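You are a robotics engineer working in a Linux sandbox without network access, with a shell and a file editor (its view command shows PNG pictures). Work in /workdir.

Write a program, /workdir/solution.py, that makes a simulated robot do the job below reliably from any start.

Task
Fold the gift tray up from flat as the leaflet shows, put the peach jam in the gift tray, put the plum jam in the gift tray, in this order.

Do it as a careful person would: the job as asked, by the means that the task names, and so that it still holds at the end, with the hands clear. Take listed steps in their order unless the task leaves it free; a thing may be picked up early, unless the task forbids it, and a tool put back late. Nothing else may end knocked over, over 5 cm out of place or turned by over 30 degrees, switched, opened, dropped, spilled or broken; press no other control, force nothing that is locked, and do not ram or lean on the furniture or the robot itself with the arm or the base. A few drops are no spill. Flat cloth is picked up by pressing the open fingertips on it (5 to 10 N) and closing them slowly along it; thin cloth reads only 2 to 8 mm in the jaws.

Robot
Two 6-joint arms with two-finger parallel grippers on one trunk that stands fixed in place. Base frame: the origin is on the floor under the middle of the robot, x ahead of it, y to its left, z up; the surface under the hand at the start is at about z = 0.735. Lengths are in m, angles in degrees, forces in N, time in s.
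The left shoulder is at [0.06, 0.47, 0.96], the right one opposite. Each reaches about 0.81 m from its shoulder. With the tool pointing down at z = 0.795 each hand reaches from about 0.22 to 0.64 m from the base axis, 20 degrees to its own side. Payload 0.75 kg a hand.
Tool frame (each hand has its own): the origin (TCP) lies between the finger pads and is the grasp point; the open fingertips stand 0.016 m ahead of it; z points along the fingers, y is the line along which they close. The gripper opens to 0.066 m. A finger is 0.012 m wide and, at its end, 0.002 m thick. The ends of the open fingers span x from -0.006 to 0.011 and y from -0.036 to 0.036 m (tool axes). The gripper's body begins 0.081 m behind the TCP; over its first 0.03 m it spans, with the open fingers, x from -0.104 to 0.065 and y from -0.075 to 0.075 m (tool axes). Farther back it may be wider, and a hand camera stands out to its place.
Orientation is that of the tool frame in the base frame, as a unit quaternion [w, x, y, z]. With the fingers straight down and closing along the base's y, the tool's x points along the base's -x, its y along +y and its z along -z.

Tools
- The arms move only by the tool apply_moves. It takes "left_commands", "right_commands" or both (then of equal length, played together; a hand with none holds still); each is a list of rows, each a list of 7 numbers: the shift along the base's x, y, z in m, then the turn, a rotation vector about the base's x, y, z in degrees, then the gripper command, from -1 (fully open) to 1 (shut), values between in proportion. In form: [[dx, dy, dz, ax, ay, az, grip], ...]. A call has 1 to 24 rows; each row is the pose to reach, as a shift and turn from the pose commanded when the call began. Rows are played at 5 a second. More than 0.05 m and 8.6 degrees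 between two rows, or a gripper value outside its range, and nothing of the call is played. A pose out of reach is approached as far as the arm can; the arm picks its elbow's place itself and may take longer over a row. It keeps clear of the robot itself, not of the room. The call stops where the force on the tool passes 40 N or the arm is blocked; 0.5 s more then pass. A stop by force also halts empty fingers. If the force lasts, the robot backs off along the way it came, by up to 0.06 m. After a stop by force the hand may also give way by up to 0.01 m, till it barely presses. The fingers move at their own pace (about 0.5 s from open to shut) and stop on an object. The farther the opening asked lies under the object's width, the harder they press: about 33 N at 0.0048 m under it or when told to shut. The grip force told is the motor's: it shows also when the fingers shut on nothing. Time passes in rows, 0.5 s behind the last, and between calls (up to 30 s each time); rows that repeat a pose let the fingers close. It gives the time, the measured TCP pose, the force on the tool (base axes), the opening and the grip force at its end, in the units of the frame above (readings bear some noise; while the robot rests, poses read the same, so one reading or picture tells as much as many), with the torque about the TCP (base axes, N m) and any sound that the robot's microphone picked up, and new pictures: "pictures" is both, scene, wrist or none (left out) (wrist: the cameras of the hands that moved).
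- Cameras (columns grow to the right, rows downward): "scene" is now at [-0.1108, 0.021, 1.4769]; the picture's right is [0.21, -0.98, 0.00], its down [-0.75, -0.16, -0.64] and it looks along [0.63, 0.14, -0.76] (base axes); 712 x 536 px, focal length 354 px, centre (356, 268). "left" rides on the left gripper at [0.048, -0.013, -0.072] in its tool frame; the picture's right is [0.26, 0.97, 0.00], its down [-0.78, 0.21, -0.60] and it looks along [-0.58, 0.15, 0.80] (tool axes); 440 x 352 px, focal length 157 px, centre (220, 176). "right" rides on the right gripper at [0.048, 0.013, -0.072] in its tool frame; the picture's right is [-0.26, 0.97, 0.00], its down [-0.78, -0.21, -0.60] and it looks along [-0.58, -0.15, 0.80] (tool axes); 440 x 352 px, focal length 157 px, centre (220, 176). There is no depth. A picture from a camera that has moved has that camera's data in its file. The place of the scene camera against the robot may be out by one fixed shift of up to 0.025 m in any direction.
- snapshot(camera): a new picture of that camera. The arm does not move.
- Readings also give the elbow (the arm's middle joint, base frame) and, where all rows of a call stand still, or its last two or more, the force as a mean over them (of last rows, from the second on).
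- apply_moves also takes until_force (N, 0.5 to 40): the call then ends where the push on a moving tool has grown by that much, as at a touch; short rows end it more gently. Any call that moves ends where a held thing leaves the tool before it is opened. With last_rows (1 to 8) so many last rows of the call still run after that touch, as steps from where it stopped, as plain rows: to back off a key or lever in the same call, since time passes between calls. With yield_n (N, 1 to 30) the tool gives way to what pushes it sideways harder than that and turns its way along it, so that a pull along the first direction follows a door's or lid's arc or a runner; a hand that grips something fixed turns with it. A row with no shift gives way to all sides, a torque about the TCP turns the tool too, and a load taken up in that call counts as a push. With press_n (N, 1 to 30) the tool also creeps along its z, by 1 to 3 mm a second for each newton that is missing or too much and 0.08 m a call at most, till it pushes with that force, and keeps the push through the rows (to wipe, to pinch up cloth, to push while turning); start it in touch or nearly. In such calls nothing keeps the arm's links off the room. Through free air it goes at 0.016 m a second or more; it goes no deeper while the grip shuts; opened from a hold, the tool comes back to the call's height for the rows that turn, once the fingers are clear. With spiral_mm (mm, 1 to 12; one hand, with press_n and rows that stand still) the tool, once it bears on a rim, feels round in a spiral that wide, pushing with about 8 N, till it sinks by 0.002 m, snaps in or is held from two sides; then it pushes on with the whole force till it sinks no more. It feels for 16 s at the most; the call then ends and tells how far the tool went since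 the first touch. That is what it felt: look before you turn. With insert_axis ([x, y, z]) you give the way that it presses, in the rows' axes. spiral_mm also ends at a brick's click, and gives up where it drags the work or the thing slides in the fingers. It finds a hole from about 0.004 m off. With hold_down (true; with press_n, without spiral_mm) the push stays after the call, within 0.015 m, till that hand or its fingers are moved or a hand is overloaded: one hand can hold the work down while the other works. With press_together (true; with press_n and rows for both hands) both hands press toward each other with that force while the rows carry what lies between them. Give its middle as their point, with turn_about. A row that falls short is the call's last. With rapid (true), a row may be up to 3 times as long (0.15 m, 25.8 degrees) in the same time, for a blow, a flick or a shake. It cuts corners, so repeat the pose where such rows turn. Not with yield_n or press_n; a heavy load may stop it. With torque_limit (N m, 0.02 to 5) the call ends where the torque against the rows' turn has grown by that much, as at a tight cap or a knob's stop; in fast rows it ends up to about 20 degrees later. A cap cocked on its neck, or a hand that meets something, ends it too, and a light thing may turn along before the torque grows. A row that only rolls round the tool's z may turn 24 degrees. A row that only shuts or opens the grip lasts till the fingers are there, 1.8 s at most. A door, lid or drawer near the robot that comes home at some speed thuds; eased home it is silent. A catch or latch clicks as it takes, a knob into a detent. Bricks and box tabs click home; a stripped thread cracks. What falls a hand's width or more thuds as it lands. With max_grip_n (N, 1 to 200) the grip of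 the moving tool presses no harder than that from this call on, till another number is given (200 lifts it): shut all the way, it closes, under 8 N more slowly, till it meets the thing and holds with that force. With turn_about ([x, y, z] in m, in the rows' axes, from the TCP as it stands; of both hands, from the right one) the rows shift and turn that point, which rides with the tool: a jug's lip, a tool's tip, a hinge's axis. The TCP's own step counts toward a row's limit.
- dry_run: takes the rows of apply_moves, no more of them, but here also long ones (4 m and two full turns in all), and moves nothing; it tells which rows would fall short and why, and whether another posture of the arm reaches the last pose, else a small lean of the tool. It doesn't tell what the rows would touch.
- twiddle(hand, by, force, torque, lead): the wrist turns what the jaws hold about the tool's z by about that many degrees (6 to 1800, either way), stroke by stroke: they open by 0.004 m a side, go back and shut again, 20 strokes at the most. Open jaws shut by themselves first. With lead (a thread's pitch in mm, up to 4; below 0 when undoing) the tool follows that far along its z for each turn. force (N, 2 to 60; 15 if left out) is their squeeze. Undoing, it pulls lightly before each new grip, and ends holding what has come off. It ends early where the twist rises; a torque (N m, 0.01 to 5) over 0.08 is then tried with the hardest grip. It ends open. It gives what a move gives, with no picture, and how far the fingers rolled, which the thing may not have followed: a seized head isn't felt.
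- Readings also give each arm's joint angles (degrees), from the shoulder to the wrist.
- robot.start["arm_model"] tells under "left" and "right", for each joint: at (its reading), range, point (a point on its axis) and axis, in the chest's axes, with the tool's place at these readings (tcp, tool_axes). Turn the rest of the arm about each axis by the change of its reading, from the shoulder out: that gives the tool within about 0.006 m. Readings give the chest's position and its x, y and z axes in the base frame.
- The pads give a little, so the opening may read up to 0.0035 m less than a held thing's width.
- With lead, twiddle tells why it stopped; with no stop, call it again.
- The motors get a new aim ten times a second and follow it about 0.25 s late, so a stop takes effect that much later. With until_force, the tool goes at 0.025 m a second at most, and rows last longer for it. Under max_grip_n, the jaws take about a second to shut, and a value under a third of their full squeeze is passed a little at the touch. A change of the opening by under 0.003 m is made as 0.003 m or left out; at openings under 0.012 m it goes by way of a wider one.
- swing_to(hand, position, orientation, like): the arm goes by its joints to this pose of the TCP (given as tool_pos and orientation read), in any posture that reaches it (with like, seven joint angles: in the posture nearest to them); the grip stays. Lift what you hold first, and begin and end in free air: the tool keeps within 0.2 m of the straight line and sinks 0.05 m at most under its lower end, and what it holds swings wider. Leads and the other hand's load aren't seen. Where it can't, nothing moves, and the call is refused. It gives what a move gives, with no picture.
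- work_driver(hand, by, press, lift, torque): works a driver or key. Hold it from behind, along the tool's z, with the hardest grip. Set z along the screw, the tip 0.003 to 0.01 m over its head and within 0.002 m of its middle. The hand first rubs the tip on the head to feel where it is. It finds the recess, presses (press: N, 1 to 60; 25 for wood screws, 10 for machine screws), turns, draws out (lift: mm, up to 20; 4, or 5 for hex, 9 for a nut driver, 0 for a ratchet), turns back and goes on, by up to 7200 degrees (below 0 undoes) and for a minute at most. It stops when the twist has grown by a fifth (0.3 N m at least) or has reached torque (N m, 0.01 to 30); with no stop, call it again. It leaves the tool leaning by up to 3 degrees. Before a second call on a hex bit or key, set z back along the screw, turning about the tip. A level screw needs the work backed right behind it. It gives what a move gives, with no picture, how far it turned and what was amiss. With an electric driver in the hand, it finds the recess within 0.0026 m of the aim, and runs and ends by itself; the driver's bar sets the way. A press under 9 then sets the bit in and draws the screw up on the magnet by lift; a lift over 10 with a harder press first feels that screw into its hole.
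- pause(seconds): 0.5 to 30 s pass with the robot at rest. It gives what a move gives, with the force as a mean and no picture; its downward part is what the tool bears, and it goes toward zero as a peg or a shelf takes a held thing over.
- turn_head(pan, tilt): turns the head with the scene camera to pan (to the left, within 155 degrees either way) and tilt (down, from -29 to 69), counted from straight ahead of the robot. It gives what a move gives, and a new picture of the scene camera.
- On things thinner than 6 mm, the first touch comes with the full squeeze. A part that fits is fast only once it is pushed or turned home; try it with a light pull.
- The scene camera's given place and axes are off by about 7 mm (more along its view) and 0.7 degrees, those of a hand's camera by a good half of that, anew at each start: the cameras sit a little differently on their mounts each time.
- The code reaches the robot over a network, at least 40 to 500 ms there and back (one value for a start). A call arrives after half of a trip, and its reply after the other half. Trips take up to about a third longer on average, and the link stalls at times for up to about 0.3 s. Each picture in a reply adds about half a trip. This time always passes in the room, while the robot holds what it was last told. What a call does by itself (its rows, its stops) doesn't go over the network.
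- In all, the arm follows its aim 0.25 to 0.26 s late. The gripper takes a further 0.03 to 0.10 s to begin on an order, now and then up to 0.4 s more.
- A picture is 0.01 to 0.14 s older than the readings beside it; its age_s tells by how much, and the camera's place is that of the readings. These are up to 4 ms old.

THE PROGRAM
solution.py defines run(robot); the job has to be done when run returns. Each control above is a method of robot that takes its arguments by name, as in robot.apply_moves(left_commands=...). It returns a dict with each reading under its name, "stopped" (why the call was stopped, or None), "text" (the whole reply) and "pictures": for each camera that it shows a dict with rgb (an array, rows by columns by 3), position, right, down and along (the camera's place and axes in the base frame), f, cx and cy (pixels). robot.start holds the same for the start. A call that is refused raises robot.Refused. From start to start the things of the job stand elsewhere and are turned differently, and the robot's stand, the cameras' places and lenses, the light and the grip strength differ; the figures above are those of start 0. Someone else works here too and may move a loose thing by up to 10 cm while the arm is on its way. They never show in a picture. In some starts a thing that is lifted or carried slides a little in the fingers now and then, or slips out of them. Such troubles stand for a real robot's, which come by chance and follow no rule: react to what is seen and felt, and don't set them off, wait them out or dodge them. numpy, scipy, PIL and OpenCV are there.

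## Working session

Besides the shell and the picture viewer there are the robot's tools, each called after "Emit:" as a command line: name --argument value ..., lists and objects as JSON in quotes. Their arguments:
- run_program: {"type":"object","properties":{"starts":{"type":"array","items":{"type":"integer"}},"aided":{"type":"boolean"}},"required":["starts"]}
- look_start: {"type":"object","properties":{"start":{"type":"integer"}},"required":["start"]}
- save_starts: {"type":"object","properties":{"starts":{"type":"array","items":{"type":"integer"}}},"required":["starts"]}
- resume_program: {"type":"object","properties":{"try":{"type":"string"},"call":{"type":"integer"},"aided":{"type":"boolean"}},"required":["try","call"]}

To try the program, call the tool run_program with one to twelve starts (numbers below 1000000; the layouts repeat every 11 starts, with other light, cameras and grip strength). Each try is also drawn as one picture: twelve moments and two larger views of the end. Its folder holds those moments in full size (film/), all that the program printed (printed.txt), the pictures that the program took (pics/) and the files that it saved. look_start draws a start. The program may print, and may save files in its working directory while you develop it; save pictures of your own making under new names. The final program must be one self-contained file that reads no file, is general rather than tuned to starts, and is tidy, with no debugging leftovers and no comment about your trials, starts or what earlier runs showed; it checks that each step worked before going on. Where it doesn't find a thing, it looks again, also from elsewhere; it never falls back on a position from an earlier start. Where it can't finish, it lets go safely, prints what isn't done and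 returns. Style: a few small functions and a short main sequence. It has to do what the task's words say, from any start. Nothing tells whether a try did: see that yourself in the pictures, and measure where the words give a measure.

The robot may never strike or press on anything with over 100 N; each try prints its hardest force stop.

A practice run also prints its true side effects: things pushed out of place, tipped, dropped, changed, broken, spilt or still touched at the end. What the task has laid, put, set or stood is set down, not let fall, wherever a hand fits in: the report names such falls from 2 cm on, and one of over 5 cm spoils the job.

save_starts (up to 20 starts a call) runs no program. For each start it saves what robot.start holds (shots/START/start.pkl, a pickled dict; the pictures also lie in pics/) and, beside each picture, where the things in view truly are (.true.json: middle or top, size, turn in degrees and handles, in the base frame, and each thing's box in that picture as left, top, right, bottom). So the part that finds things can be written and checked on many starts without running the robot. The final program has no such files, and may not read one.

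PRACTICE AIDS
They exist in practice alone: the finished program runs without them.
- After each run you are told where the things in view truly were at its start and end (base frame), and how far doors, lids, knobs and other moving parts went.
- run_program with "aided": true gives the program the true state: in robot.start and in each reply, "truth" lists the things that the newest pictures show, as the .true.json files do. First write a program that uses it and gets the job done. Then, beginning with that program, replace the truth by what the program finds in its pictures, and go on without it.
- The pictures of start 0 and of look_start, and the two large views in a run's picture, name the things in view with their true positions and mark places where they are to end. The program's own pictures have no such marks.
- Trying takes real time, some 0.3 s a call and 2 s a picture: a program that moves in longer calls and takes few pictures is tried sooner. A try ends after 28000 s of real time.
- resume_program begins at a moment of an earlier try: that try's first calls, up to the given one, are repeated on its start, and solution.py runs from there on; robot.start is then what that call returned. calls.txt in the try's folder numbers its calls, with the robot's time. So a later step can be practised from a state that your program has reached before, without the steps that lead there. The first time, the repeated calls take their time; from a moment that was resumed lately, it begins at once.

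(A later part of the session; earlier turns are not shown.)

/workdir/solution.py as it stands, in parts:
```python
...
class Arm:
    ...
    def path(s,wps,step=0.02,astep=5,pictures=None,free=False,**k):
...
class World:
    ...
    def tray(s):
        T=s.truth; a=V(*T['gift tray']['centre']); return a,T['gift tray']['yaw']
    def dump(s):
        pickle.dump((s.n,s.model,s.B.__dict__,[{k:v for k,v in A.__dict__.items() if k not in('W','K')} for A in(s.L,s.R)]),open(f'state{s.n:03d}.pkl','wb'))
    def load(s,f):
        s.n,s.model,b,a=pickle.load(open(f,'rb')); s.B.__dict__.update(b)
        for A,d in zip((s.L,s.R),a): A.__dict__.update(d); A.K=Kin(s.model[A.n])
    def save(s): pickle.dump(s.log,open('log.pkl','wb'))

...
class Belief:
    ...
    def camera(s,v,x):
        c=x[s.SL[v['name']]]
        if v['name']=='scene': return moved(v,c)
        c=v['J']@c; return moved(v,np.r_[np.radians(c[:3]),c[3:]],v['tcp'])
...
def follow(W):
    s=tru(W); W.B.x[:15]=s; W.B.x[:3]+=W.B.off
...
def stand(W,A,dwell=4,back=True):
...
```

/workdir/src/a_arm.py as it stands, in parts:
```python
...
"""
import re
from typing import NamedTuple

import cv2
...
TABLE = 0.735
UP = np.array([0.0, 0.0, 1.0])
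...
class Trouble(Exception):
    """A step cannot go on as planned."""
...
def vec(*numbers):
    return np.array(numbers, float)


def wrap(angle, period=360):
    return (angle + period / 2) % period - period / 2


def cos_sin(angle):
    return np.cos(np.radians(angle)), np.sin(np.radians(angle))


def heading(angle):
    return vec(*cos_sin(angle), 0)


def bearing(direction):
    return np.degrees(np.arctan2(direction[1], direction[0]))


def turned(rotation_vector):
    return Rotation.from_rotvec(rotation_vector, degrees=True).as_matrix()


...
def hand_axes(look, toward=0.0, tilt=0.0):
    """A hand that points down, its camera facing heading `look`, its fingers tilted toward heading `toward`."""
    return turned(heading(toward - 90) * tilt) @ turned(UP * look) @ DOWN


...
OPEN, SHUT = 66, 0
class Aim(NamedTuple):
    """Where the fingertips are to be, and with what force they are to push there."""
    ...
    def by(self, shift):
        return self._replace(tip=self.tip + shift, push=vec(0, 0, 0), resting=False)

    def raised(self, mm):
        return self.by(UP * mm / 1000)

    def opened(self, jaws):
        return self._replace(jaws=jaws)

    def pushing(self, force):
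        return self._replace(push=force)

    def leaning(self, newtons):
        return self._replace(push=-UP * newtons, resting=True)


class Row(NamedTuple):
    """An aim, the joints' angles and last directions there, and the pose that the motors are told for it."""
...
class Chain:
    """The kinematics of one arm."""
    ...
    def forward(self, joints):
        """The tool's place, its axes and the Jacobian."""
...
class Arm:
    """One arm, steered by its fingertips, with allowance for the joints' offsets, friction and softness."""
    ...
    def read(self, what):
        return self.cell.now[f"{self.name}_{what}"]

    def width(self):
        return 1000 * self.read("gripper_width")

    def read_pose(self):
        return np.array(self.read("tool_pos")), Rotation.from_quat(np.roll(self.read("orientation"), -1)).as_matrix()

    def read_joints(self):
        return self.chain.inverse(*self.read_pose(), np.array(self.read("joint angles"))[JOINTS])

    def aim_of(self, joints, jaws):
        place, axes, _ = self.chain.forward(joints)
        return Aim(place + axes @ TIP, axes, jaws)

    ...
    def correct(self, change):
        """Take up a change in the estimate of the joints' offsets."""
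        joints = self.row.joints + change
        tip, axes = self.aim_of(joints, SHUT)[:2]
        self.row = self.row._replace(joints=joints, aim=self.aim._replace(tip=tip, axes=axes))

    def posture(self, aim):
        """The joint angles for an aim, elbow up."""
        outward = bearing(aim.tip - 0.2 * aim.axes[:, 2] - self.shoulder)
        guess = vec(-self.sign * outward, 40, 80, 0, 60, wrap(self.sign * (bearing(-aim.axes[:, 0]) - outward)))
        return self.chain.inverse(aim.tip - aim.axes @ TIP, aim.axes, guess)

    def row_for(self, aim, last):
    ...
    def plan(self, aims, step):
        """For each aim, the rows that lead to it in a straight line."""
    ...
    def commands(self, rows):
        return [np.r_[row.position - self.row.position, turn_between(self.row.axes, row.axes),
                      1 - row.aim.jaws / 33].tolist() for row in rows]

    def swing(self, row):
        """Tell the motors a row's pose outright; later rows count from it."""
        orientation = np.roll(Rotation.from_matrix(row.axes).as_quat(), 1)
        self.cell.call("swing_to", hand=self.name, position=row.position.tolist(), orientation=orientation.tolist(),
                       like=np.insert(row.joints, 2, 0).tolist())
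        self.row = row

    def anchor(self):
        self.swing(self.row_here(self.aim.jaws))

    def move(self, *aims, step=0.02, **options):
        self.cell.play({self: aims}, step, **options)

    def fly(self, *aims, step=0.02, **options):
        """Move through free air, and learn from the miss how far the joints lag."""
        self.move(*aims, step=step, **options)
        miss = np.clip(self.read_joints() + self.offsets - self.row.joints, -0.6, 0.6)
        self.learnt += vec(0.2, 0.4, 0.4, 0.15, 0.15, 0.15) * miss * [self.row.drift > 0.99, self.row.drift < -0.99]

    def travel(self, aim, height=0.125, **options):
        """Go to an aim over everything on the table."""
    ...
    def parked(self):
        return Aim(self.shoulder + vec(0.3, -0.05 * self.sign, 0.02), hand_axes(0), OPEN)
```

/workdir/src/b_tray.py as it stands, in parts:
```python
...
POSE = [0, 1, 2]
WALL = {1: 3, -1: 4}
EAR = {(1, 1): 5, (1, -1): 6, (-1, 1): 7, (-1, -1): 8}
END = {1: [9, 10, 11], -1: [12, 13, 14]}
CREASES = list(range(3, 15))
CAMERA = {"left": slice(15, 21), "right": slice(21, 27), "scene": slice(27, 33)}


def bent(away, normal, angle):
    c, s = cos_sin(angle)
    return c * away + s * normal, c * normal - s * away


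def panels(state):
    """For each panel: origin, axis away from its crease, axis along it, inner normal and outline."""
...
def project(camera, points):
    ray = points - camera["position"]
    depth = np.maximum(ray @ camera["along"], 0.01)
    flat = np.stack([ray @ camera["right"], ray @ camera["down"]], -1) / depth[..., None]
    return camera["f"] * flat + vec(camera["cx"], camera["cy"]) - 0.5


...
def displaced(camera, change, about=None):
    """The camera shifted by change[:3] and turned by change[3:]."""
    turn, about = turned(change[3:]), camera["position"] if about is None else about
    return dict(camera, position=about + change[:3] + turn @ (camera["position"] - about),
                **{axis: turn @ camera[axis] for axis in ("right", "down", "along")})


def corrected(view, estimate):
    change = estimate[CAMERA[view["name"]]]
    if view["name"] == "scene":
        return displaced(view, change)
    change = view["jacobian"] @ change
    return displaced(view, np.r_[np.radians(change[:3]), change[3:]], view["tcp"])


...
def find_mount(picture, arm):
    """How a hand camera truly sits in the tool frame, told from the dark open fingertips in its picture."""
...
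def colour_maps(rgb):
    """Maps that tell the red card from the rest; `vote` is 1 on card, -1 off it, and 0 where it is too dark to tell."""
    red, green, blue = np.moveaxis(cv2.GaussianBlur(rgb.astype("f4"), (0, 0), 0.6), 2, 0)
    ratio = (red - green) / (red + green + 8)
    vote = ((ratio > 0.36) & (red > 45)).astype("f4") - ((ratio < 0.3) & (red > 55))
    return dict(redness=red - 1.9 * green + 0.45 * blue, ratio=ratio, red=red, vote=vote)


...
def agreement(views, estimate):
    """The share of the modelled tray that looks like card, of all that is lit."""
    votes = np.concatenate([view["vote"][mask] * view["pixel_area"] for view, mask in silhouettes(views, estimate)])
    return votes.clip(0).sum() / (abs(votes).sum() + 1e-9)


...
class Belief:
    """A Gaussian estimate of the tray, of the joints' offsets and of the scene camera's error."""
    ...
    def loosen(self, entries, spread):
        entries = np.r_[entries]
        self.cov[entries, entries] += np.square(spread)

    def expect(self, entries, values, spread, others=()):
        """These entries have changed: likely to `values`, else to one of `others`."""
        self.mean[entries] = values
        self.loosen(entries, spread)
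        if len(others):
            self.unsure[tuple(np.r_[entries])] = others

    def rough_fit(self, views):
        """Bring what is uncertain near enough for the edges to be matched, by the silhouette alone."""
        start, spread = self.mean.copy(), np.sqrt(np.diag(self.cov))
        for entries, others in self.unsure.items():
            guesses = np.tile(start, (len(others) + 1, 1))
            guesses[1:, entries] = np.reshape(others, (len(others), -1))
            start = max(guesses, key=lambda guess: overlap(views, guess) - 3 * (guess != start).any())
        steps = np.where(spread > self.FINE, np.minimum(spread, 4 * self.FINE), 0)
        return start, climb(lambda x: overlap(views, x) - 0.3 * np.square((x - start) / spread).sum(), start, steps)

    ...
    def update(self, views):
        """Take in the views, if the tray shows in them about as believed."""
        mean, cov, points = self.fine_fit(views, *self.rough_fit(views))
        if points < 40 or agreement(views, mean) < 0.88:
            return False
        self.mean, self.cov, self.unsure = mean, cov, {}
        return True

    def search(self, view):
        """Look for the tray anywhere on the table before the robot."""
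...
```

```bash
cd /workdir/src; cat > c_cell.py <<'EOF'

# ---------------------------------------------------------------- the robot

HEAD_POSES = (8, 52), (-18, 52), (32, 48), (8, 64)


class Cell:
    """The robot's latest readings, its arms, and what it believes about the tray."""

    def __init__(self, robot):
        self.robot, self.now, self.belief = robot, robot.start, Belief()
        self.left, self.right = self.arms = Arm(self, "left"), Arm(self, "right")
        self.mounts, self.head = {}, None

    def other(self, arm):
        return self.right if arm is self.left else self.left

    def call(self, name, **arguments):
        try:
            reply = getattr(self.robot, name)(**arguments)
        except self.robot.Refused as refusal:
            raise Trouble(str(refusal)) from None
        if "left_tool_pos" in reply:
            self.now = reply
        return reply

    def play(self, aims, step=0.02, carrying=False, **options):
        """Lead one arm, or both in step, through their aims."""
        rows = {arm: [] for arm in aims}
        for legs in zip(*(arm.plan(way, step) for arm, way in aims.items())):
            for arm, leg in zip(aims, legs):
                rows[arm] += leg + leg[-1:] * (max(map(len, legs)) - len(leg))
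        while any(rows.values()):
            reply = self.call("apply_moves", **{f"{arm.name}_commands": arm.commands(rows[arm][:24]) for arm in rows}, **options)
            stop = reply["stopped"] or ("out of reach" in reply["text"] and "a pose is out of reach")
            where = re.search(r"stopped in row (\d+)", reply["text"])
            played = int(where[1]) if where else 24
            for arm in rows:
                arm.row = rows[arm][:played][-1]
                del rows[arm][:played - bool(stop)]
            if stop and (carrying or "left the tool" not in stop):
                for arm in rows:
                    arm.anchor()
                raise Trouble(stop)
            for arm in rows if stop else ():
                arm.swing(arm.row)

    def wait(self, seconds):
        self.call("pause", seconds=seconds)

    def let_go(self):
        """Free both hands and draw them back along their fingers, the one that holds the work down last."""
        for arm in sorted(self.arms, key=lambda arm: arm.aim.resting):
            if arm.aim.tip[2] < TABLE + 0.12:
                free = arm.aim.raised(0).opened(max(arm.aim.jaws, min(OPEN, arm.width() + 20) * (arm.width() > 1)))
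                arm.move(free, free, free.by(-0.04 * free.axes[:, 2]), free.by(0.04 * (UP - free.axes[:, 2])), max_grip_n=200)

    def park(self):
        for arm in self.arms:
            if norm(arm.aim.tip - arm.parked().tip) > 0.03:
                arm.travel(arm.parked())

    def turn_head(self, pose):
        if pose != self.head:
            self.call("turn_head", pan=pose[0], tilt=pose[1])
            self.belief.loosen(CAMERA["scene"], [0.002] * 3 + [0.3] * 3)
            self.head = pose

    def view(self, arm=None):
        """A new picture from an arm's camera, or from the scene camera."""
        name = arm.name if arm else "scene"
        view = self.call("snapshot", camera=name)["pictures"][name]
        if arm:
            if name not in self.mounts:
                self.mounts[name] = find_mount(view, arm)
            place, axes = arm.read_pose()
            view = displaced(view, np.r_[axes @ self.mounts[name][:3], axes @ self.mounts[name][3:]])
            view.update(tcp=place, jacobian=arm.chain.forward(arm.read_joints())[2])
        distance = norm(view["position"] - vec(*self.belief.mean[:2], TABLE)) if arm else 0.9
        return dict(view, name=name, pixel_area=(100 * distance / view["f"]) ** 2, **colour_maps(view["rgb"]))

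    def learn(self, method, *views):
        """Run one of the belief's methods, and pass on to the arms what it tells of their offsets."""
        before = [arm.offsets.copy() for arm in self.arms]
        worked = method(*views)
        for arm, offsets in zip(self.arms, before):
            arm.correct(arm.offsets - offsets)
        return worked

    def look(self, *arms):
        """Look at the tray with the scene camera and these arms' cameras."""
        self.belief.loosen(POSE, (0.004, 0.004, 1.6))
        for arm in arms:
            self.belief.loosen(CAMERA[arm.name], [0.1] * 3 + [0.4] * 3)
        if not self.learn(self.belief.update, [self.view(arm) for arm in (None, *arms)]):
            raise Trouble("the tray is not as expected")

    def find_tray(self):
        self.park()
        for pose in HEAD_POSES:
            self.turn_head(pose)
            if self.learn(self.belief.search, self.view()):
                return
            self.belief.doubt_creases()
        raise Trouble("the tray is not to be seen")

EOF
cat > d_fold.py <<'EOF'

# ---------------------------------------------------------------- folding

WALLS_POSE = vec(0.42, -0.075, 0)      # the long walls face the arms
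ENDS_POSE = vec(0.34, -0.1, -90)       # the ends face the arms
ROLL_Y = -0.05                         # where either hand can lean in over an end


class Side:
    """The side of the tray that faces an arm. Places are (outward, ahead, up) in mm from the tray's middle."""

    def __init__(self, arm, shift=0):
        x, y, yaw = arm.cell.belief.mean[POSE]
        self.middle, self.yaw, self.sign = vec(x, y, TABLE) + shift, wrap(yaw, 90), arm.sign
        self.out = heading(self.yaw + 90 * self.sign)

    def place(self, out, ahead, up):
        return self.middle + (out * self.out + ahead * heading(self.yaw) + up * UP) / 1000

    def hand(self, out, ahead, up, jaws, look, tilt):
        """Fingers tilted toward this side; the camera faces `look` degrees from ahead toward this side."""
        axes = hand_axes(self.yaw + self.sign * look, self.yaw + self.sign * 90, tilt)
        return Aim(self.place(out, ahead, up), axes, jaws)

    def outer(self, out, ahead, up, lean, jaws):
        """The hand leans outward and closes across the side; its outer fingertip is at the place."""
        c, s = cos_sin(lean)
        return self.hand(out - c * jaws / 2, ahead, up + s * jaws / 2, jaws, 0, -lean)

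    def inner(self, out, ahead, up, lean, jaws):
        """The same for the inner fingertip."""
        return self.outer(out, ahead, up, lean, -jaws).opened(jaws)

    def over_wall(self, ahead, up, jaws):
        """The other hand, set to grip a long wall while this side's end is folded."""
        return self.hand(-30, ahead, up, jaws, -90, 20)


def approach(cell, *aims):
    """Bring the hands to where a step begins, and see from there that it is still the right step."""
    step, place = next_step(cell), cell.belief.mean[:2].copy()
    for arm, aim in aims:
        arm.travel(aim)
    cell.look(*(arm for arm, _ in aims))
    if next_step(cell) != step or norm(cell.belief.mean[:2] - place) > 0.03:
        raise Trouble("the tray has changed")


def shove_blank(cell):
    """Turn and push the flat blank by two fingertips in opposite notches of its outline."""
    state = cell.belief.mean
    state[2] = wrap(state[2], 180)
    sense = 1 if state[2] < 0 else -1

    def pin(arm, pose, gap, up, jaws=SHUT):
        tip = vec(*pose[:2], TABLE) + (arm.sign * ((54 + gap) * heading(pose[2] + 90) - sense * (142 + gap) * heading(pose[2])) + up * UP) / 1000
        outward = (tip - arm.shoulder)[:2]
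        return Aim(tip, hand_axes(bearing(outward), bearing(outward), np.clip(200 * (norm(outward) - 0.47), 0, 40)), jaws)

    approach(cell, *((arm, pin(arm, state[POSE], 16, 80, OPEN)) for arm in cell.arms))
    start, end = cell.belief.mean[POSE], WALLS_POSE + vec(0, 0, 5 * sense)
    poses = np.linspace(start, end, int(max(abs(end - start) / (0.006, 0.006, 2))) + 2)[1:]
    cell.belief.expect(POSE, WALLS_POSE, (0.012, 0.012, 6))
    cell.play({arm: [pin(arm, start, 16, up) for up in (80, 80, 20, 2)] for arm in cell.arms})
    cell.play({arm: [pin(arm, pose, 9, 2) for pose in poses] for arm in cell.arms}, press_n=2)
    cell.play({arm: [pin(arm, end, 14, 15), pin(arm, end, 16, 80)] for arm in cell.arms})
    for arm in cell.arms:
        arm.swing(arm.row)
    cell.look(*cell.arms)


def carry_tray(cell, goal):
    """Lift the tray a little by a standing wall, and set it down in another pose."""
    state = cell.belief.mean
    side = -1 if state[WALL[-1]] > STANDING else 1
    arm = cell.right if side < 0 else cell.left

    def grip(pose, up, jaws):
        tip = vec(*pose[:2], TABLE) + (58 * side * heading(pose[2] + 90) + up * UP) / 1000
        return Aim(tip, hand_axes(pose[2]), jaws)

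    cell.other(arm).travel(cell.other(arm).parked())
    approach(cell, (arm, grip(state[POSE], 85, 40)))
    start = cell.belief.mean[POSE]
    way = goal - start
    poses = [start + way * (t ** 3, t ** 3, t) + vec(0.02 * np.sin(np.pi * t), 0, 0)
             for t in np.linspace(0, 1, int(max(abs(way) / (0.02, 0.02, 5))) + 2)]
    arm.fly(grip(start, 85, 40), grip(start, 25, 40))
    arm.move(grip(start, 25, SHUT), max_grip_n=25)
    if arm.width() < 0.8:
        raise Trouble("the wall was missed")
    cell.belief.expect(POSE, goal, (0.01, 0.01, 4))
    arm.move(*(grip(pose, 40, SHUT) for pose in poses), grip(goal, 25, SHUT), carrying=True)
    arm.move(grip(goal, 25, 30), max_grip_n=200)
    arm.move(grip(goal, 90, 30))
    cell.look(arm)


def pry_wall(cell, arm):
    """Press a fingertip against a lying wall's edge and draw it up by friction, as far as it will follow."""
    side, crease = Side(arm), WALL[arm.sign]
    lean, grip = (12, 10) if cell.belief.mean[crease] < 3 else (20, 8)
    inward, down = -1.5 * grip * side.out, -6 * UP
    cell.belief.expect(crease, 15, 8, WALL_GUESSES)
    arm.fly(*(side.outer(116, -15, up, lean, 60) for up in (50, 25)), max_grip_n=200)
    arm.fly(side.outer(116, -15, 10, lean, 60))
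    touch = side.outer(116, -15, 2, lean, 60)
    arm.move(touch, touch.leaning(6), step=0.008)
    arm.move(arm.aim.opened(SHUT), max_grip_n=4)
    jaws = arm.width()

    def edge(angle):
        c, s = cos_sin(angle)
        return side.outer(56.5 + 53.5 * c, -15, 2 + 53.5 * s, lean, jaws).opened(SHUT).pushing(inward)

    arm.move(*[edge(0).leaning(0).pushing(inward + down)] * 2, max_grip_n=grip)
    for first, last in (3, 22), (22, 26), (26, 32), (32, 55), (55, 55):
        arm.move(*map(edge, np.linspace(first, last, 10)))
        if arm.width() < 2:
            break
    arm.move(*(arm.aim.by(side.out * out + UP * up).opened(OPEN) for out, up in ((0.004, 0), (0.02, 0), (0.04, 0.01))), max_grip_n=200)
    arm.fly(side.outer(135, -15, 65, 20, 60))


def overfold_wall(cell, arm):
    """Fold a wall far past upright and hold it there, so that it springs back to stand."""
    side, crease = Side(arm), WALL[arm.sign]
    first = cell.belief.mean[crease]
    c, s = cos_sin(first)

    def finger(out, up):
        return side.outer(56.5 + out, 25, up, 38, SHUT)

    def behind(angle):
        c, s = cos_sin(angle)
        return finger(42 * c + 4 * s, 1.5 + 42 * s - 4 * c)

    cell.belief.expect(crease, 85, 6, WALL_GUESSES)
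    cell.belief.expect([EAR[end, arm.sign] for end in END], -12, 8)
    arm.fly(finger(53.5 * c + 22, 53.5 * s + 32), finger(53.5 * c + 22, 53.5 * s + 12),
            finger(53.5 * c + 14, max(4, min(53.5 * s - 16, 42 * s))))
    arm.move(*map(behind, np.linspace(first + 15, 162, int((162 - first) / 6) + 1)), step=0.012)
    cell.wait(6)
    arm.move(*map(behind, np.linspace(162, 70, 8)), finger(45, 50), finger(60, 80), step=0.012)


def fold_wall(cell, arm):
    holder, crease = cell.other(arm), WALL[arm.sign]

    def pin(up):
        return Side(arm).hand(-8, -15, up, SHUT, -70, 22)

    approach(cell, (arm, Side(arm).outer(125, -15, 75, 12, 60)), (holder, pin(90)))
    press = pin(4.5)
    holder.fly(press.raised(85), press.raised(15))
    holder.move(press, press.leaning(0), press.leaning(22), press.leaning(22))
    for _ in range(5):
        if cell.belief.mean[crease] < PRIED:
            pry_wall(cell, arm)
            cell.look(arm)
    if cell.belief.mean[crease] < PRIED:
        raise Trouble("a long wall stays down")
    overfold_wall(cell, arm)
    holder.move(press.leaning(0), press.raised(85))
    cell.look(*cell.arms)


def fold_ear(cell, arm, side, wall):
    """Swing an ear far in with the shut fingers and hold it there, so that it springs back to lie across the end."""

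    def behind(angle, gap=7, up=25):
        c, s = cos_sin(angle)
        return side.outer(90 + 40 * c + gap * s, wall * (56.5 - 40 * s + gap * c), up, 20, SHUT)

    cell.belief.expect(EAR[-arm.sign, wall], 80, 6, EAR_GUESSES)
    cell.belief.loosen(WALL[wall], 5)
    arm.fly(behind(0, 42, 75), behind(0, 42, 30))
    arm.move(*map(behind, np.linspace(0, 140, 16)))
    cell.wait(4)
    arm.move(*map(behind, np.linspace(140, 75, 5)), behind(65), behind(65, up=75))


def fold_ears(cell, arm):
    """Fold in the ears of one end, while the other hand's open fingers hold the floor down and the walls apart."""
    holder = cell.other(arm)

    def prop(up, jaws):
        return Side(arm).hand(-12, 0, up, jaws, -90, 22)

    approach(cell, (arm, Side(arm).outer(150, -98, 85, 20, SHUT)), (holder, prop(90, 40)))
    side, press = Side(arm), prop(4.5, OPEN)
    holder.fly(prop(90, 40), prop(20, 40))
    holder.move(*[press.raised(8)] * 3, press, press.leaning(0), press.leaning(10), press.leaning(10))
    for wall in -1, 1:
        if cell.belief.mean[EAR[-arm.sign, wall]] < STANDING:
            fold_ear(cell, arm, side, wall)
    holder.move(*[holder.aim.opened(30)] * 3, press.leaning(0).opened(30), press.raised(85).opened(30))
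    cell.belief.loosen(POSE, (0.005, 0.005, 2))
    cell.look(*cell.arms)


def grip_wall(cell, holder, side, wall):
    """Take a long wall between the jaws, which sets it upright."""
    ahead = 56.5 * wall
    holder.fly(side.over_wall(ahead + 6 * wall, 90, 40), side.over_wall(ahead + 5 * wall, 25, 40))
    holder.move(side.over_wall(ahead, 25, SHUT), max_grip_n=25)
    if holder.width() < 0.8:
        raise Trouble("a long wall was missed")
    cell.belief.expect(WALL[wall], 89, 3)


def release_wall(holder):
    free = holder.aim.leaning(0)
    holder.move(free, free.opened(34), free.opened(34), max_grip_n=200)
    holder.move(holder.aim.raised(65))


def slide_tray(cell, holder, y):
    """Slide the held tray sideways, and hold it down there."""
    shift, held = vec(0, y - cell.belief.mean[1], 0), holder.aim
    if norm(shift) > 0.012:
        cell.belief.expect(1, y, 0.003)
        holder.move(held.leaning(0), held.raised(3), held.raised(3).by(shift), held.by(shift), carrying=True)
    holder.move(holder.aim.leaning(0), holder.aim.leaning(14))


def raise_flap(cell, arm):
    """Lift the tray, slip a finger under the flat end flap, and sweep it up over the ears."""
    holder, side = cell.other(arm), Side(arm)
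    held = holder.aim.raised(0)

    def finger(out, up, lean=32, jaws=OPEN):
        return side.outer(out, -12, up, lean, jaws)

    def under(angle):
        (c, s), radius = cos_sin(angle), np.interp(angle, (0, 30, 90), (102, 94, 86))
        return finger(94 + radius * c, radius * s, np.interp(angle, (30, 90), (32, 24)))

    cell.belief.expect(END[-arm.sign], FLAP_RAISED, 6, FLAP_GUESSES)
    holder.move(held.raised(30), carrying=True)
    arm.fly(finger(222, 70), finger(222, 30), finger(220, 4))
    arm.move(finger(197, 4), finger(195, 10))
    holder.move(held, held.leaning(14), carrying=True)
    arm.move(*map(under, np.arange(8, 93, 7)), step=0.014)
    cell.wait(2)
    arm.move(finger(80, 85, 26, 58), finger(66, 79, 28, 52), step=0.005)
    cell.wait(2)
    arm.move(finger(100, 85, 24, 60), finger(145, 90, 20), finger(165, 128, 20))


def roll_flap(cell, arm):
    """Push the raised flap up, over and down into the tray, then pinch it against the outer wall."""
    side, creases = Side(arm), END[-arm.sign]
    reach, height = np.array(cos_sin(np.cumsum(cell.belief.mean[creases]))) @ (53.2, 6.7, 51) + (93.2, 1.5)
    cell.belief.expect(creases, FLAP_LOCKED, 4, FLAP_GUESSES)
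    arm.fly(*(side.inner(max(reach, 135) + 14, 0, up, 35, 60) for up in (max(height + 15, 95), 80)))
    over = ((112, 82, 35, 60, 0), (88, 82, 35, 60, 0), (68, 77, 35, 60, 0), (55, 66, 34, 58, 2), (49, 53, 30, 56, 4),
            (50, 41, 24, 51, 5), (56, 30, 17, 43, 5), (60, 22, 6, 40, 4), (64, 13, -6, 37, 3))
    arm.move(*(side.inner(out, 0, up, lean, jaws).pushing(-force * UP) for out, up, lean, jaws, force in over), step=0.012)
    arm.move(*(side.outer(103.5, 0, 17, -12, jaws).pushing(-3 * UP) for jaws in (36, 36, 32, 28, 24, 21, 18, 17)))


def seat_tabs(cell, arm):
    """Stroke the doubled end wall downward in a light pinch, then press on its top, so that the tabs go home."""
    side = Side(arm)
    arm.move(side.hand(90, 0, 22, 15, 0, 3), side.hand(90, 0, 36, 15, 0, -2))
    arm.move(*[arm.aim.opened(SHUT)] * 2, max_grip_n=5)
    arm.move(*(side.hand(90, 0, up, SHUT, 0, -2).leaning(6) for up in (32, 32, 26, 26, 20, 20, 14, 14)))
    arm.move(*[arm.aim.raised(0).opened(30)] * 2, arm.aim.raised(65).opened(30), max_grip_n=200)
    top = side.hand(88, 0, 56, SHUT, 90, 0)
    arm.fly(top.raised(23), top.raised(8))
    arm.move(top, top.leaning(0), *[top.leaning(14)] * 3, top.leaning(0), top.raised(25))


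def fold_end(cell, arm):
    holder, creases = cell.other(arm), END[-arm.sign]
    approach(cell, (arm, Side(arm).outer(222, -12, 75, 32, OPEN)), (holder, Side(arm).over_wall(-62, 90, 40)))
    side = Side(arm)
    if not locked(cell.belief.mean, arm.sign):
        grip_wall(cell, holder, side, 1)
        release_wall(holder)
    grip_wall(cell, holder, side, -1)
    if cell.belief.mean[creases[0]] < 35:
        if arm is cell.left:
            slide_tray(cell, holder, ENDS_POSE[1])
        raise_flap(cell, arm)
    arm.fly(Side(arm, vec(0, ROLL_Y - cell.belief.mean[1], 0)).inner(170, 0, 115, 35, 60))
    slide_tray(cell, holder, ROLL_Y)
    cell.look(arm)
    if cell.belief.mean[creases[0]] < 35:
        raise Trouble("an end flap stays down")
    roll_flap(cell, arm)
    seat_tabs(cell, arm)
    arm.fly(Side(arm).outer(170, -12, 90, 25, 40))
    release_wall(holder)
    cell.look(*cell.arms)


def locked(state, end):
    outer, top, inner = state[END[end]]
    return outer > 78 and top + inner > 150


def next_step(cell):
    """What the leaflet asks for next, and with which arm or to which pose; None once the tray is folded."""
    state = cell.belief.mean
    for arm in cell.right, cell.left:
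        if state[WALL[arm.sign]] < STANDING:
            if (abs(state[POSE] - WALLS_POSE) < (0.022, 0.016, 9)).all():
                return fold_wall, arm
            return (carry_tray, tuple(WALLS_POSE)) if state[WALL[-arm.sign]] > STANDING else (shove_blank,)
    steps = [(fold_ears, arm) for arm in (cell.right, cell.left)
             if not locked(state, -arm.sign) and min(state[EAR[-arm.sign, wall]] for wall in WALL) < STANDING]
    steps += [(fold_end, arm) for arm in (cell.left, cell.right) if not locked(state, -arm.sign)]
    if not (abs(state[POSE] - ENDS_POSE - (0, 0.02, 0)) < (0.025, 0.05, 12)).all():
        return carry_tray, tuple(ENDS_POSE)
    return steps[0] if steps else None


def fold_tray(cell):
    cell.find_tray()
    for _ in range(20):
        if not (step := next_step(cell)):
            return
        step[0](cell, *step[1:])
    raise Trouble("the tray does not come together")

EOF
cat > f_main.py <<'EOF'

# ---------------------------------------------------------------- the job

def attempt(cell, task, tries):
    """Do a task, beginning anew with the hands clear after any trouble."""
    for _ in range(tries):
        try:
            task(cell)
            return True
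        except Trouble as trouble:
            print("Trouble:", trouble)
            with suppress(Trouble):
                cell.let_go()
    return False


def run(robot):
    cell = Cell(robot)
    for arm in cell.arms:
        arm.swing(arm.row_for(arm.parked(), arm.row._replace(joints=arm.posture(arm.parked()))))
    if not attempt(cell, fold_tray, 4):
        print("Not done")
    cell.park()
EOF
python3 - <<'EOF'
import re
p='/workdir/src/b_tray.py'; s=open(p).read()
s=s.replace('''CAMERA = {"left": slice(15, 21), "right": slice(21, 27), "scene": slice(27, 33)}
''','''CAMERA = {"left": slice(15, 21), "right": slice(21, 27), "scene": slice(27, 33)}

PRIED, STANDING = 20, 62
FLAP_RAISED, FLAP_LOCKED = (49, 20, 2), (90, 86, 93)
WALL_GUESSES, EAR_GUESSES = range(0, 101, 5), range(-20, 101, 10)
FLAP_GUESSES = ((0, 0, 0), (12, 5, 2), (25, 10, 0), (37, 15, 0), FLAP_RAISED, (52, 40, 15), (52, 55, 30), (55, 58, 55),
                (65, 65, 45), (75, 80, 50), FLAP_LOCKED)
''').replace('CREASES = list(range(3, 15))\n','')
s=s.replace('''    def rough_fit(self, views):''','''    def doubt_creases(self):
        for group, guesses in (WALL, WALL_GUESSES), (EAR, EAR_GUESSES), (END, FLAP_GUESSES):
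            for entries in group.values():
                self.expect(entries, self.mean[entries], 5, guesses)

    def rough_fit(self, views):''')
open(p,'w').write(s)
p='/workdir/src/a_arm.py'; s=open(p).read()
s=s.replace('import re\n','import re\nfrom contextlib import suppress\n'); open(p,'w').write(s)
EOF
cat > z_dev.py <<'EOF'


# ======================= DEV ONLY =======================
import pickle as _pk, time as _time, sys as _sys
from PIL import Image as _Im
np.set_printoptions(precision=3, suppress=True, linewidth=200)
_N = [0]; _T = {}; _OFF = [np.zeros(3)]
_NAMES = ['back wall','front wall','right back ear','right front ear','left back ear','left front ear','right outer wall','right wall top','right inner wall','left outer wall','left wall top','left inner wall']
_SHORT = 'w+ w- e++ e+- e-+ e-- o+ t+ i+ o- t- i-'.split()
def _log(*a):
    with open('dbg.txt', 'a') as f: print(*a, file=f)
def _truth(cell):
    g = _T.get('gift tray')
    if not g: return None
    yaw = g['yaw']; a = np.array([_T.get('gift tray ' + n, {}).get('now', 0) for n in _NAMES], float)
    if abs(wrap(yaw - cell.belief.mean[2])) > 90: a = a[[1,0,5,4,3,2,9,10,11,6,7,8]]; yaw += 180
    return np.r_[g['centre'][:2], cell.belief.mean[2] + wrap(yaw - cell.belief.mean[2]), a]
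def _fmt(s):
    if s is None: return ''
    return '(%.0f %.0f %.0f) ' % (s[0]*1000, s[1]*1000, s[2]) + ' '.join('%s%.0f' % (n + ':', a) for n, a in zip(_SHORT, s[3:15]) if abs(a) > 1.5)
def _dump(cell):
    d = {k: v for k, v in cell.__dict__.items() if k not in ('robot', 'now', 'left', 'right', 'arms', 'belief')}
    arms = [dict({k: v for k, v in a.__dict__.items() if k not in ('cell', 'chain', 'row')}, row=(tuple(a.row.aim),) + tuple(a.row[1:]), chain=a.chain.__dict__) for a in cell.arms]
    _pk.dump((d, cell.belief.__dict__, arms, _T), open('state%03d.pkl' % _N[0], 'wb'))
def _load(robot, path):
    d, b, arms, T = _pk.load(open(path, 'rb')); _N[0] = int(path[-7:-4]); _T.update(T)
    cell = Cell.__new__(Cell); cell.__dict__.update(d); cell.robot, cell.now = robot, robot.start
    cell.belief = Belief(); cell.belief.__dict__.update(b); out = []
    for a in arms:
        arm = Arm.__new__(Arm); arm.__dict__.update(a); arm.cell = cell; arm.chain = Chain.__new__(Chain); arm.chain.__dict__.update(a['chain'])
        arm.row = Row(Aim(*a['row'][0]), *a['row'][1:]); out.append(arm)
    cell.left, cell.right = cell.arms = tuple(out)
    return cell
_call0 = Cell.call; _HEARD = []
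def _call(cell, name, **k):
    _dump(cell)
    try: r = _call0(cell, name, **k)
    except Trouble as t: _log('REFUSED', name, t); raise
    _N[0] += 1
    for t in r.get('truth') or []: _T[t['name']] = t
    extra = [l[:160] for l in r['text'].split('\n') if name in ('apply_moves', 'swing_to', 'pause') and not l.startswith(('left_', 'right_', 'clock', 'chest', 'head pan', 'left joints', 'right joints', 'stops so far'))]
    if extra: _log('  #%d !!' % _N[0], *extra)
    return r
Cell.call = _call
_play0 = Cell.play
def _play(cell, aims, *a, **k):
    try: _play0(cell, aims, *a, **k)
    finally:
        f = _sys._getframe(1)
        while f.f_code.co_name in ('move', 'fly', 'travel', 'wrapped'): f = f.f_back
        m = cell.belief.mean; Y = turned(UP * m[2]).T
        for arm in aims:
            tip = arm.aim_of(arm.read_joints() + arm.offsets, 0).tip
            _log('  #%d %s %s' % (_N[0], arm.name[0], f.f_code.co_name), np.round(1000 * Y @ (arm.aim.tip - vec(m[0], m[1], TABLE))).astype(int), 'd', np.round(1000 * Y @ (tip - arm.aim.tip)).astype(int),
                 'F%.0f' % norm(arm.read('wrist_force')), 'w%.1f' % arm.width(), '|', _fmt(_truth(cell)))
Cell.play = _play
def _overlay(view, est, name):
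    cam = corrected(view, est); im = cv2.resize(view['rgb'], None, fx=2, fy=2, interpolation=cv2.INTER_CUBIC)
    for o, a, b, n, shape in panels(est):
        P = o + (shape[:, :1] * a + shape[:, 1:] * b) / 1000
        if ((P - cam['position']) @ cam['along']).min() > 0.012: cv2.polylines(im, [np.round(((project(cam, P) + .5) * 2 - .5) * 16).astype('i4')], True, (0, 255, 255), 1, cv2.LINE_AA, 4)
    _Im.fromarray(im).save(name, quality=85)
_fine0 = Belief.fine_fit; _CELL = []
def _fine(b, views, prior, est):
    t0 = _time.time(); mean, cov, pts = _fine0(b, views, prior, est); cell = _CELL[0]
    _pk.dump((dict(b.__dict__), [{k: v for k, v in w.items() if k not in ('redness', 'ratio', 'red', 'vote')} for w in views], _truth(cell)), open('look%03d.pkl' % _N[0], 'wb'))
    _log(' LOOK #%d %s pts %d agr %.2f' % (_N[0], ''.join(v['name'][0] for v in views), pts, agreement(views, mean)), _fmt(mean), np.round(mean[18:21], 1), np.round(mean[24:27], 1))
    _log(' TRUE', _fmt(_truth(cell)))
    for v in views: _overlay(v, mean, 'o%03d_%s.jpg' % (_N[0], v['name']))
    return mean, cov, pts
Belief.fine_fit = _fine
_init0 = Cell.__init__
def _init(cell, robot):
    _init0(cell, robot); _CELL[:] = [cell]
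    for t in robot.start.get('truth') or []: _T[t['name']] = t
Cell.__init__ = _init
def _trace(name):
    f = globals()[name]
    def wrapped(*a, **k):
        _log('STEP #%d' % _N[0], name, *[x.name if isinstance(x, Arm) else x for x in a[1:] if isinstance(x, (Arm, str, int))])
        try: return f(*a, **k)
        except Trouble as t: _log('TROUBLE #%d' % _N[0], name, t); raise
    globals()[name] = wrapped
for _n in 'shove_blank carry_tray fold_wall fold_ears fold_end fold_tray pack_jar'.split():
    if _n in globals(): _trace(_n)
def _resume(robot, path):
    cell = _load(robot, path); _CELL[:] = [cell]; return cell
EOF
cat > /workdir/b.sh <<'EOF'
#!/bin/bash
# b.sh final | b.sh [extra dev file]
cd /workdir/src
if [ "$1" = final ]; then cat [a-f]_*.py > ../solution.py; else cat [a-f]_*.py z_dev.py "$@" > ../solution.py; fi
python3 -m py_compile ../solution.py && rm -rf ../__pycache__
EOF
chmod +x /workdir/b.sh; /workdir/b.sh; cat /workdir/last.sh; cd /workdir; grep -rh -o "stopped.*left the tool.*" runs/06*/dbg.txt | head -3;  grep -rh -o "stopped in row.*" runs/0*/dbg.txt | cut -c1-200 | sed -E 's/[0-9.]+/N/g' | sort | uniq -c | sort -rn | head
```

```text
#!/bin/bash
ls -d /workdir/runs/* | tail -1
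stopped in row 2 (left hand): the held thing left the tool; the commanded pose is now the measured one
stopped in row 2 (left hand): the held thing left the tool; the commanded pose is now the measured one
stopped in row 2 (left hand): the held thing left the tool; the commanded pose is now the measured one
      9 stopped in row N (left hand): the held thing left the tool; the commanded pose is now the measured one
      6 stopped in row N (left hand): the force on the tool passed its limit at N N (the readings are from after the stop); the commanded pose is now the measured one
      4 stopped in row N (left hand): the force on the tool passed its limit at N N (the readings are from after the 
      3 stopped in row N (right hand): the force on the tool passed its limit at N N (the readings are from after the
      2 stopped in row N (right hand): the force on the tool passed its limit at N N (the readings are from after the stop) (hand on the other arm); the commanded pose is now the measured one
      2 stopped in row N (left hand): the force on the tool passed its limit at N N (the readings are from after the
```

```bash
cat > /workdir/v.sh <<'EOF'
#!/bin/bash
# v.sh [run prefix or ""] [grep]: the log of a run; without a pattern only steps, looks and events
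d=$(ls -d /workdir/runs/${1}* | tail -1); echo $d; cd $d
sed -E 's/ +/ /g; s/\[ /[/g; s/ \]/]/g' dbg.txt | grep -E "${2:-STEP|LOOK|TRUE|TROUBLE|!!|REFUSED}" | cut -c1-${W:-170}; tail -1 calls.txt; tail -4 printed.txt | cut -c1-200
EOF
chmod +x /workdir/v.sh
```

```text
(no output)
```

Emit:
run_program --starts '[0]' --aided true

```text
start 0: the program ran to its end; ended at 421 s after 215 calls; force stops 0; side effects: none; picture: runs/069_start0/film.png
truly, at the start (base frame, m): gift tray middle [0.42, -0.012, 0.736], turned -66.0 degrees; peach jam middle [0.559, 0.241, 0.782], turned 71.0 degrees; gift tray inside top [0.423, -0.01, 0.738], turned -66.0 degrees; plum jam middle [0.461, 0.292, 0.782], turned 51.0 degrees; gift tray front wall middle [0.344, -0.047, 0.736], turned to -0.0 degrees (shut 90.0, open 0.0); gift tray right front ear middle [0.393, -0.15, 0.736], turned to -0.0 degrees (shut 90.0, open 0.0); gift tray left front ear middle [0.298, 0.058, 0.736], turned to -0.0 degrees (shut 90.0, open 0.0); gift tray right outer wall middle [0.469, -0.121, 0.736], turned to 0.0 degrees (shut 90.0, open 0.0); gift tray left outer wall middle [0.37, 0.097, 0.736], turned to 0.0 degrees (shut 90.0, open 0.0); gift tray right wall top middle [0.482, -0.148, 0.736], turned to -0.0 degrees (shut 90.0, open 0.0); gift tray back wall middle [0.495, 0.022, 0.736], turned to -0.0 degrees (shut 90.0, open 0.0); gift tray left wall top middle [0.358, 0.124, 0.736], turned to -0.0 degrees (shut 90.0, open 0.0); gift tray right inner wall middle [0.494, -0.175, 0.736], turned to -0.0 degrees (shut 90.0, open 0.0); gift tray right back ear middle [0.542, -0.083, 0.736], turned to -0.0 degrees (shut 90.0, open 0.0); gift tray left back ear middle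 [0.447, 0.126, 0.736], turned to 0.0 degrees (shut 90.0, open 0.0); gift tray left inner wall middle [0.345, 0.151, 0.736], turned to -0.0 degrees (shut 90.0, open 0.0)
truly, at the end (base frame, m): gift tray middle [0.331, -0.046, 0.736], turned -90.0 degrees; peach jam middle [0.559, 0.241, 0.782], turned 71.0 degrees; gift tray inside top [0.335, -0.046, 0.738], turned -90.0 degrees; plum jam middle [0.461, 0.292, 0.782], turned 51.0 degrees; small jam board middle [0.51, 0.267, 0.741], turned 63.0 degrees; gift tray right wall top middle [0.331, -0.136, 0.791], turned to 70.0 degrees (shut 90.0, open 0.0); gift tray right outer wall middle [0.331, -0.139, 0.763], turned to 89.7 degrees (shut 90.0, open 0.0); gift tray right inner wall middle [0.331, -0.132, 0.766], turned to 107.0 degrees (shut 90.0, open 0.0); gift tray right front ear middle [0.3, -0.136, 0.762], turned to 89.5 degrees (shut 90.0, open 0.0); gift tray left wall top middle [0.33, 0.044, 0.79], turned to 83.9 degrees (shut 90.0, open 0.0); gift tray back wall middle [0.388, -0.046, 0.763], turned to 88.2 degrees (shut 90.0, open 0.0); gift tray left outer wall middle [0.33, 0.048, 0.763], turned to 89.5 degrees (shut 90.0, open 0.0); gift tray front wall middle [0.274, -0.046, 0.763], turned to 90.1 degrees (shut 90.0, open 0.0)
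truly, parts that move: gift tray front wall turns from 90 (shut) to 0 (open) degrees: -0 at the start, -0 to 153.8 on the way, 90.1 at the end; gift tray right front ear turns from 90 (shut) to 0 (open) degrees: -0 at the start, -55.1 to 138.7 on the way, 89.5 at the end; gift tray left front ear turns from 90 (shut) to 0 (open) degrees: -0 at the start, -55.1 to 137.7 on the way, 89.5 at the end; gift tray right outer wall turns from 90 (shut) to 0 (open) degrees: 0 at the start, 0 to 90.5 on the way, 89.7 at the end; gift tray left outer wall turns from 90 (shut) to 0 (open) degrees: 0 at the start, 0 to 90.5 on the way, 89.5 at the end; gift tray right wall top turns from 90 (shut) to 0 (open) degrees: -0 at the start, -0.1 to 99.4 on the way, 70 at the end; gift tray back wall turns from 90 (shut) to 0 (open) degrees: -0 at the start, -0 to 146.8 on the way, 88.2 at the end; gift tray left wall top turns from 90 (shut) to 0 (open) degrees: -0 at the start, -0 to 88.7 on the way, 83.9 at the end
```

```bash
/workdir/v.sh
```

```text
/workdir/runs/069_start0
STEP #2 fold_tray
 LOOK #4 s pts 277 agr 0.96 (421 -8 -65) [0. 0. 0.] [0. 0. 0.]
 TRUE (420 -12 -66) 
STEP #4 shove_blank
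 LOOK #9 slr pts 572 agr 0.97 (420 -15 -66) [1.9 -0.9 1.1] [-0.2 1.5 2.6]
 TRUE (420 -12 -66) 
 LOOK #18 slr pts 416 agr 0.95 (413 -84 -6) [2. -1. 1.1] [-0.1 1.7 3.]
 TRUE (413 -82 -6) 
STEP #18 fold_wall right
 LOOK #23 srl pts 545 agr 0.97 (412 -85 -6) [2.2 -0.9 0.9] [0.3 2.1 2.6]
 TRUE (413 -82 -6) 
 LOOK #37 sr pts 325 agr 0.97 (415 -82 -5) w-:7 [2.2 -0.9 1.] [0.2 2.2 2.7]
 TRUE (416 -78 -4) w-:8
 LOOK #51 sr pts 314 agr 0.97 (415 -82 -4) w-:36 [2.2 -0.9 1.] [0.1 2.2 2.7]
 TRUE (416 -78 -4) w-:36
 LOOK #59 slr pts 501 agr 0.95 (416 -82 -4) w-:89 e+-:-19 e--:-28 [2.1 -1. 1.] [0.1 2.1 2.6]
 TRUE (417 -78 -3) w-:90 e+-:-27 e--:-27
STEP #59 fold_wall left
 LOOK #64 slr pts 527 agr 0.98 (415 -83 -4) w-:89 e+-:-19 e--:-28 [2.2 -0.9 0.7] [0.5 2.3 2.6]
 TRUE (417 -78 -3) w-:90 e+-:-27 e--:-27
 LOOK #80 sl pts 233 agr 0.98 (419 -87 -5) w+:43 w-:89 e+-:-19 e--:-28 [2. -1. 0.7] [0.5 2.3 2.6]
 TRUE (420 -83 -4) w+:42 w-:77 e+-:-25 e--:-25
 LOOK #88 slr pts 383 agr 0.96 (418 -89 -6) w+:86 w-:89 e++:-13 e+-:-19 e-+:-13 e--:-28 [1.3 -1.8 0.3] [0.6 2.4 2.6]
 TRUE (421 -84 -5) w+:86 w-:77 e++:-12 e+-:-25 e-+:-12 e--:-25
STEP #88 carry_tray
 LOOK #92 sr pts 139 agr 0.96 (419 -88 -6) w+:86 w-:89 e++:-13 e+-:-19 e-+:-13 e--:-28 [1.3 -1.8 0.3] [0.5 2.5 2.6]
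 TRUE (421 -84 -5) w+:86 w-:77 e++:-12 e+-:-25 e-+:-12 e--:-25
 LOOK #99 sr pts 341 agr 0.95 (339 -102 -90) w+:86 w-:89 e++:-13 e+-:-23 e-+:-13 e--:-28 [1.2 -1.6 0.3] [0.4 2.1 2.7]
 TRUE (340 -98 -90) w+:86 w-:88 e++:-12 e+-:-25 e-+:-12 e--:-25
STEP #99 fold_ears right
 LOOK #104 srl pts 615 agr 0.96 (340 -101 -90) w+:86 w-:89 e++:-13 e+-:-24 e-+:-13 e--:-27 [2.1 -1.5 1.] [0.4 2.4 2.2]
 TRUE (340 -98 -90) w+:86 w-:88 e++:-12 e+-:-25 e-+:-12 e--:-25
 LOOK #118 slr pts 553 agr 0.97 (335 -102 -90) w+:80 w-:85 e++:81 e+-:82 e-+:-13 e--:-27 [2.3 -1.5 0.9] [0.2 2.2 2.7]
 TRUE (336 -98 -89) w+:79 w-:84 e++:82 e+-:80 e-+:-12 e--:-25
STEP #118 fold_ears left
 LOOK #123 slr pts 506 agr 0.95 (336 -101 -90) w+:80 w-:84 e++:82 e+-:83 e-+:-13 e--:-27 [2.1 -1.1 0.5] [0.6 2.1 2.4]
 TRUE (336 -98 -89) w+:79 w-:84 e++:82 e+-:80 e-+:-12 e--:-25
 LOOK #137 slr pts 499 agr 0.97 (332 -101 -90) w+:80 w-:84 e++:81 e+-:83 e-+:80 e--:80 [1.8 -1. 1.] [0.7 2.3 2.3]
 TRUE (332 -97 -90) w+:79 w-:84 e++:81 e+-:80 e-+:81 e--:79
STEP #137 fold_end left
 LOOK #142 slr pts 516 agr 0.96 (332 -101 -90) w+:80 w-:84 e++:81 e+-:82 e-+:80 e--:80 [1.6 -1. 1.2] [0.7 2.3 2.1]
 TRUE (332 -97 -90) w+:79 w-:84 e++:81 e+-:80 e-+:81 e--:79
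 LOOK #163 sl pts 302 agr 0.92 (331 -50 -90) w+:83 w-:90 e++:81 e+-:82 e-+:80 e--:80 o-:50 t-:19 [1.4 -1. 1.5] [0.8 2.3 2.]
 TRUE (332 -47 -90) w+:83 w-:90 e++:81 e+-:80 e-+:81 e--:86 o-:49 t-:19
 #169 !! heard: click, click
 LOOK #178 slr pts 341 agr 0.95 (330 -50 -90) w+:85 w-:90 e++:81 e+-:82 e-+:81 e--:79 o-:88 t-:86 i-:93 [1.5 -1. 1.4] [0.9 2.1 2.]
 TRUE (331 -46 -89) w+:88 w-:90 e++:81 e+-:80 e-+:90 e--:90 o-:90 t-:84 i-:95
STEP #178 fold_end right
 LOOK #183 srl pts 327 agr 0.95 (330 -50 -90) w+:86 w-:90 e++:81 e+-:82 e-+:81 e--:79 o-:88 t-:87 i-:92 [1.5 -1.2 1.5] [0.2 2. 2.7]
 TRUE (331 -46 -89) w+:88 w-:90 e++:81 e+-:80 e-+:90 e--:90 o-:90 t-:84 i-:95
 LOOK #198 sr pts 243 agr 0.91 (330 -51 -90) w+:86 w-:91 e++:81 e+-:82 e-+:81 e--:80 o+:51 t+:19 o-:88 t-:87 i-:92 [1.6 -1.2 1.4] [0.2 2. 3.]
 TRUE (331 -46 -89) w+:88 w-:90 e++:85 e+-:86 e-+:90 e--:90 o+:50 t+:20 o-:90 t-:84 i-:95
 LOOK #213 slr pts 294 agr 0.95 (330 -50 -90) w+:86 w-:91 e++:81 e+-:83 e-+:81 e--:80 o+:88 t+:87 i+:93 o-:88 t-:87 i-:92 [1.5 -1.1 1.4] [0.3 2.2 2.8]
 TRUE (331 -46 -90) w+:88 w-:90 e++:90 e+-:90 e-+:90 e--:90 o+:90 t+:70 i+:107 o-:90 t-:84 i-:95
215 421.1 s apply_moves
```

```bash
W=400 /workdir/v.sh 069 "roll_flap|seat_tabs|!!" | sed -E 's/ [we][+-]+:-?[0-9]+//g'; cd /workdir; python3 - <<'EOF'
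import pickle
EOF
```

```text
/workdir/runs/069_start0
 #164 l roll_flap [-186 0 63] d [1 0 1] F6 w60.0 | (332 -47 -90) o-:49 t-:19
 #165 l roll_flap [-82 0 15] d [0 -1 -3] F15 w37.2 | (332 -47 -90) o-:90 t-:89 i-:66
 #166 l roll_flap [-95 0 15] d [0 -3 -6] F23 w17.6 | (331 -46 -89) o-:90 t-:71 i-:109
 #167 l seat_tabs [-90 0 36] d [0 0 -1] F16 w14.4 | (331 -46 -89) o-:90 t-:72 i-:106
 #168 l seat_tabs [-90 0 36] d [-1 -1 -1] F17 w9.2 | (331 -46 -89) o-:90 t-:74 i-:106
 #169 !! heard: click, click
 #169 l seat_tabs [-90 0 14] d [-1 0 0] F12 w9.6 | (331 -46 -89) o-:90 t-:82 i-:98
 #170 l seat_tabs [-90 0 79] d [0 0 -1] F6 w29.6 | (331 -46 -89) o-:90 t-:82 i-:98
 #171 l seat_tabs [-88 0 64] d [-1 0 -1] F5 w0.0 | (331 -46 -89) o-:90 t-:82 i-:98
 #172 l seat_tabs [-88 0 81] d [0 -1 -1] F7 w0.0 | (331 -46 -89) o-:90 t-:84 i-:95
 #199 r roll_flap [185 0 63] d [0 0 0] F5 w60.0 | (331 -46 -89) o+:50 t+:20 o-:90 t-:84 i-:95
 #200 r roll_flap [82 0 15] d [-1 -2 -1] F12 w38.0 | (331 -46 -89) o+:90 t+:99 i+:53 o-:90 t-:84 i-:95
 #201 r roll_flap [95 0 15] d [-4 -1 -2] F20 w15.6 | (331 -46 -89) o+:90 t+:70 i+:108 o-:90 t-:84 i-:95
 #202 r seat_tabs [90 0 36] d [0 1 -2] F14 w15.2 | (331 -46 -90) o+:90 t+:70 i+:108 o-:90 t-:84 i-:95
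 #203 r seat_tabs [90 0 36] d [-1 -1 -1] F10 w9.6 | (331 -46 -90) o+:90 t+:70 i+:107 o-:90 t-:84 i-:95
 #204 r seat_tabs [90 0 14] d [-1 0 3] F13 w10.4 | (331 -46 -90) o+:90 t+:70 i+:108 o-:90 t-:84 i-:95
 #205 r seat_tabs [90 0 79] d [0 0 -1] F7 w30.4 | (331 -46 -90) o+:90 t+:70 i+:108 o-:90 t-:84 i-:95
 #206 r seat_tabs [88 0 64] d [0 -1 -2] F3 w0.0 | (331 -46 -90) o+:90 t+:70 i+:108 o-:90 t-:84 i-:95
 #207 r seat_tabs [88 0 81] d [0 -1 -1] F8 w0.0 | (331 -46 -90) o+:90 t+:70 i+:107 o-:90 t-:84 i-:95
215 421.1 s apply_moves
```

```bash
cd /workdir/src; cat > /tmp/x.py <<'EOF'
def run(robot):
    cell=_resume(robot,'/workdir/runs/069_start0/state201.pkl'); arm=cell.right; side=Side(arm)
    arm.move(side.hand(90, 0, 20, 16, 0, 3), side.hand(90, 0, 22, 16, 0, 0))
    arm.move(*[arm.aim.opened(SHUT)] * 3, max_grip_n=16)
    for up in (20,16,12,8): arm.move(*[side.hand(90, 0, up, SHUT, 0, 0).leaning(16)]*2)
    arm.move(*[arm.aim.raised(0).opened(30)] * 2, arm.aim.raised(65).opened(30), max_grip_n=200)
EOF
/workdir/b.sh /tmp/x.py; sed -i "s/'%s%.0f' % (n + ':', a)/'%s%.0f' % (n + ':', a)/" z_dev.py
```

```text
(no output)
```

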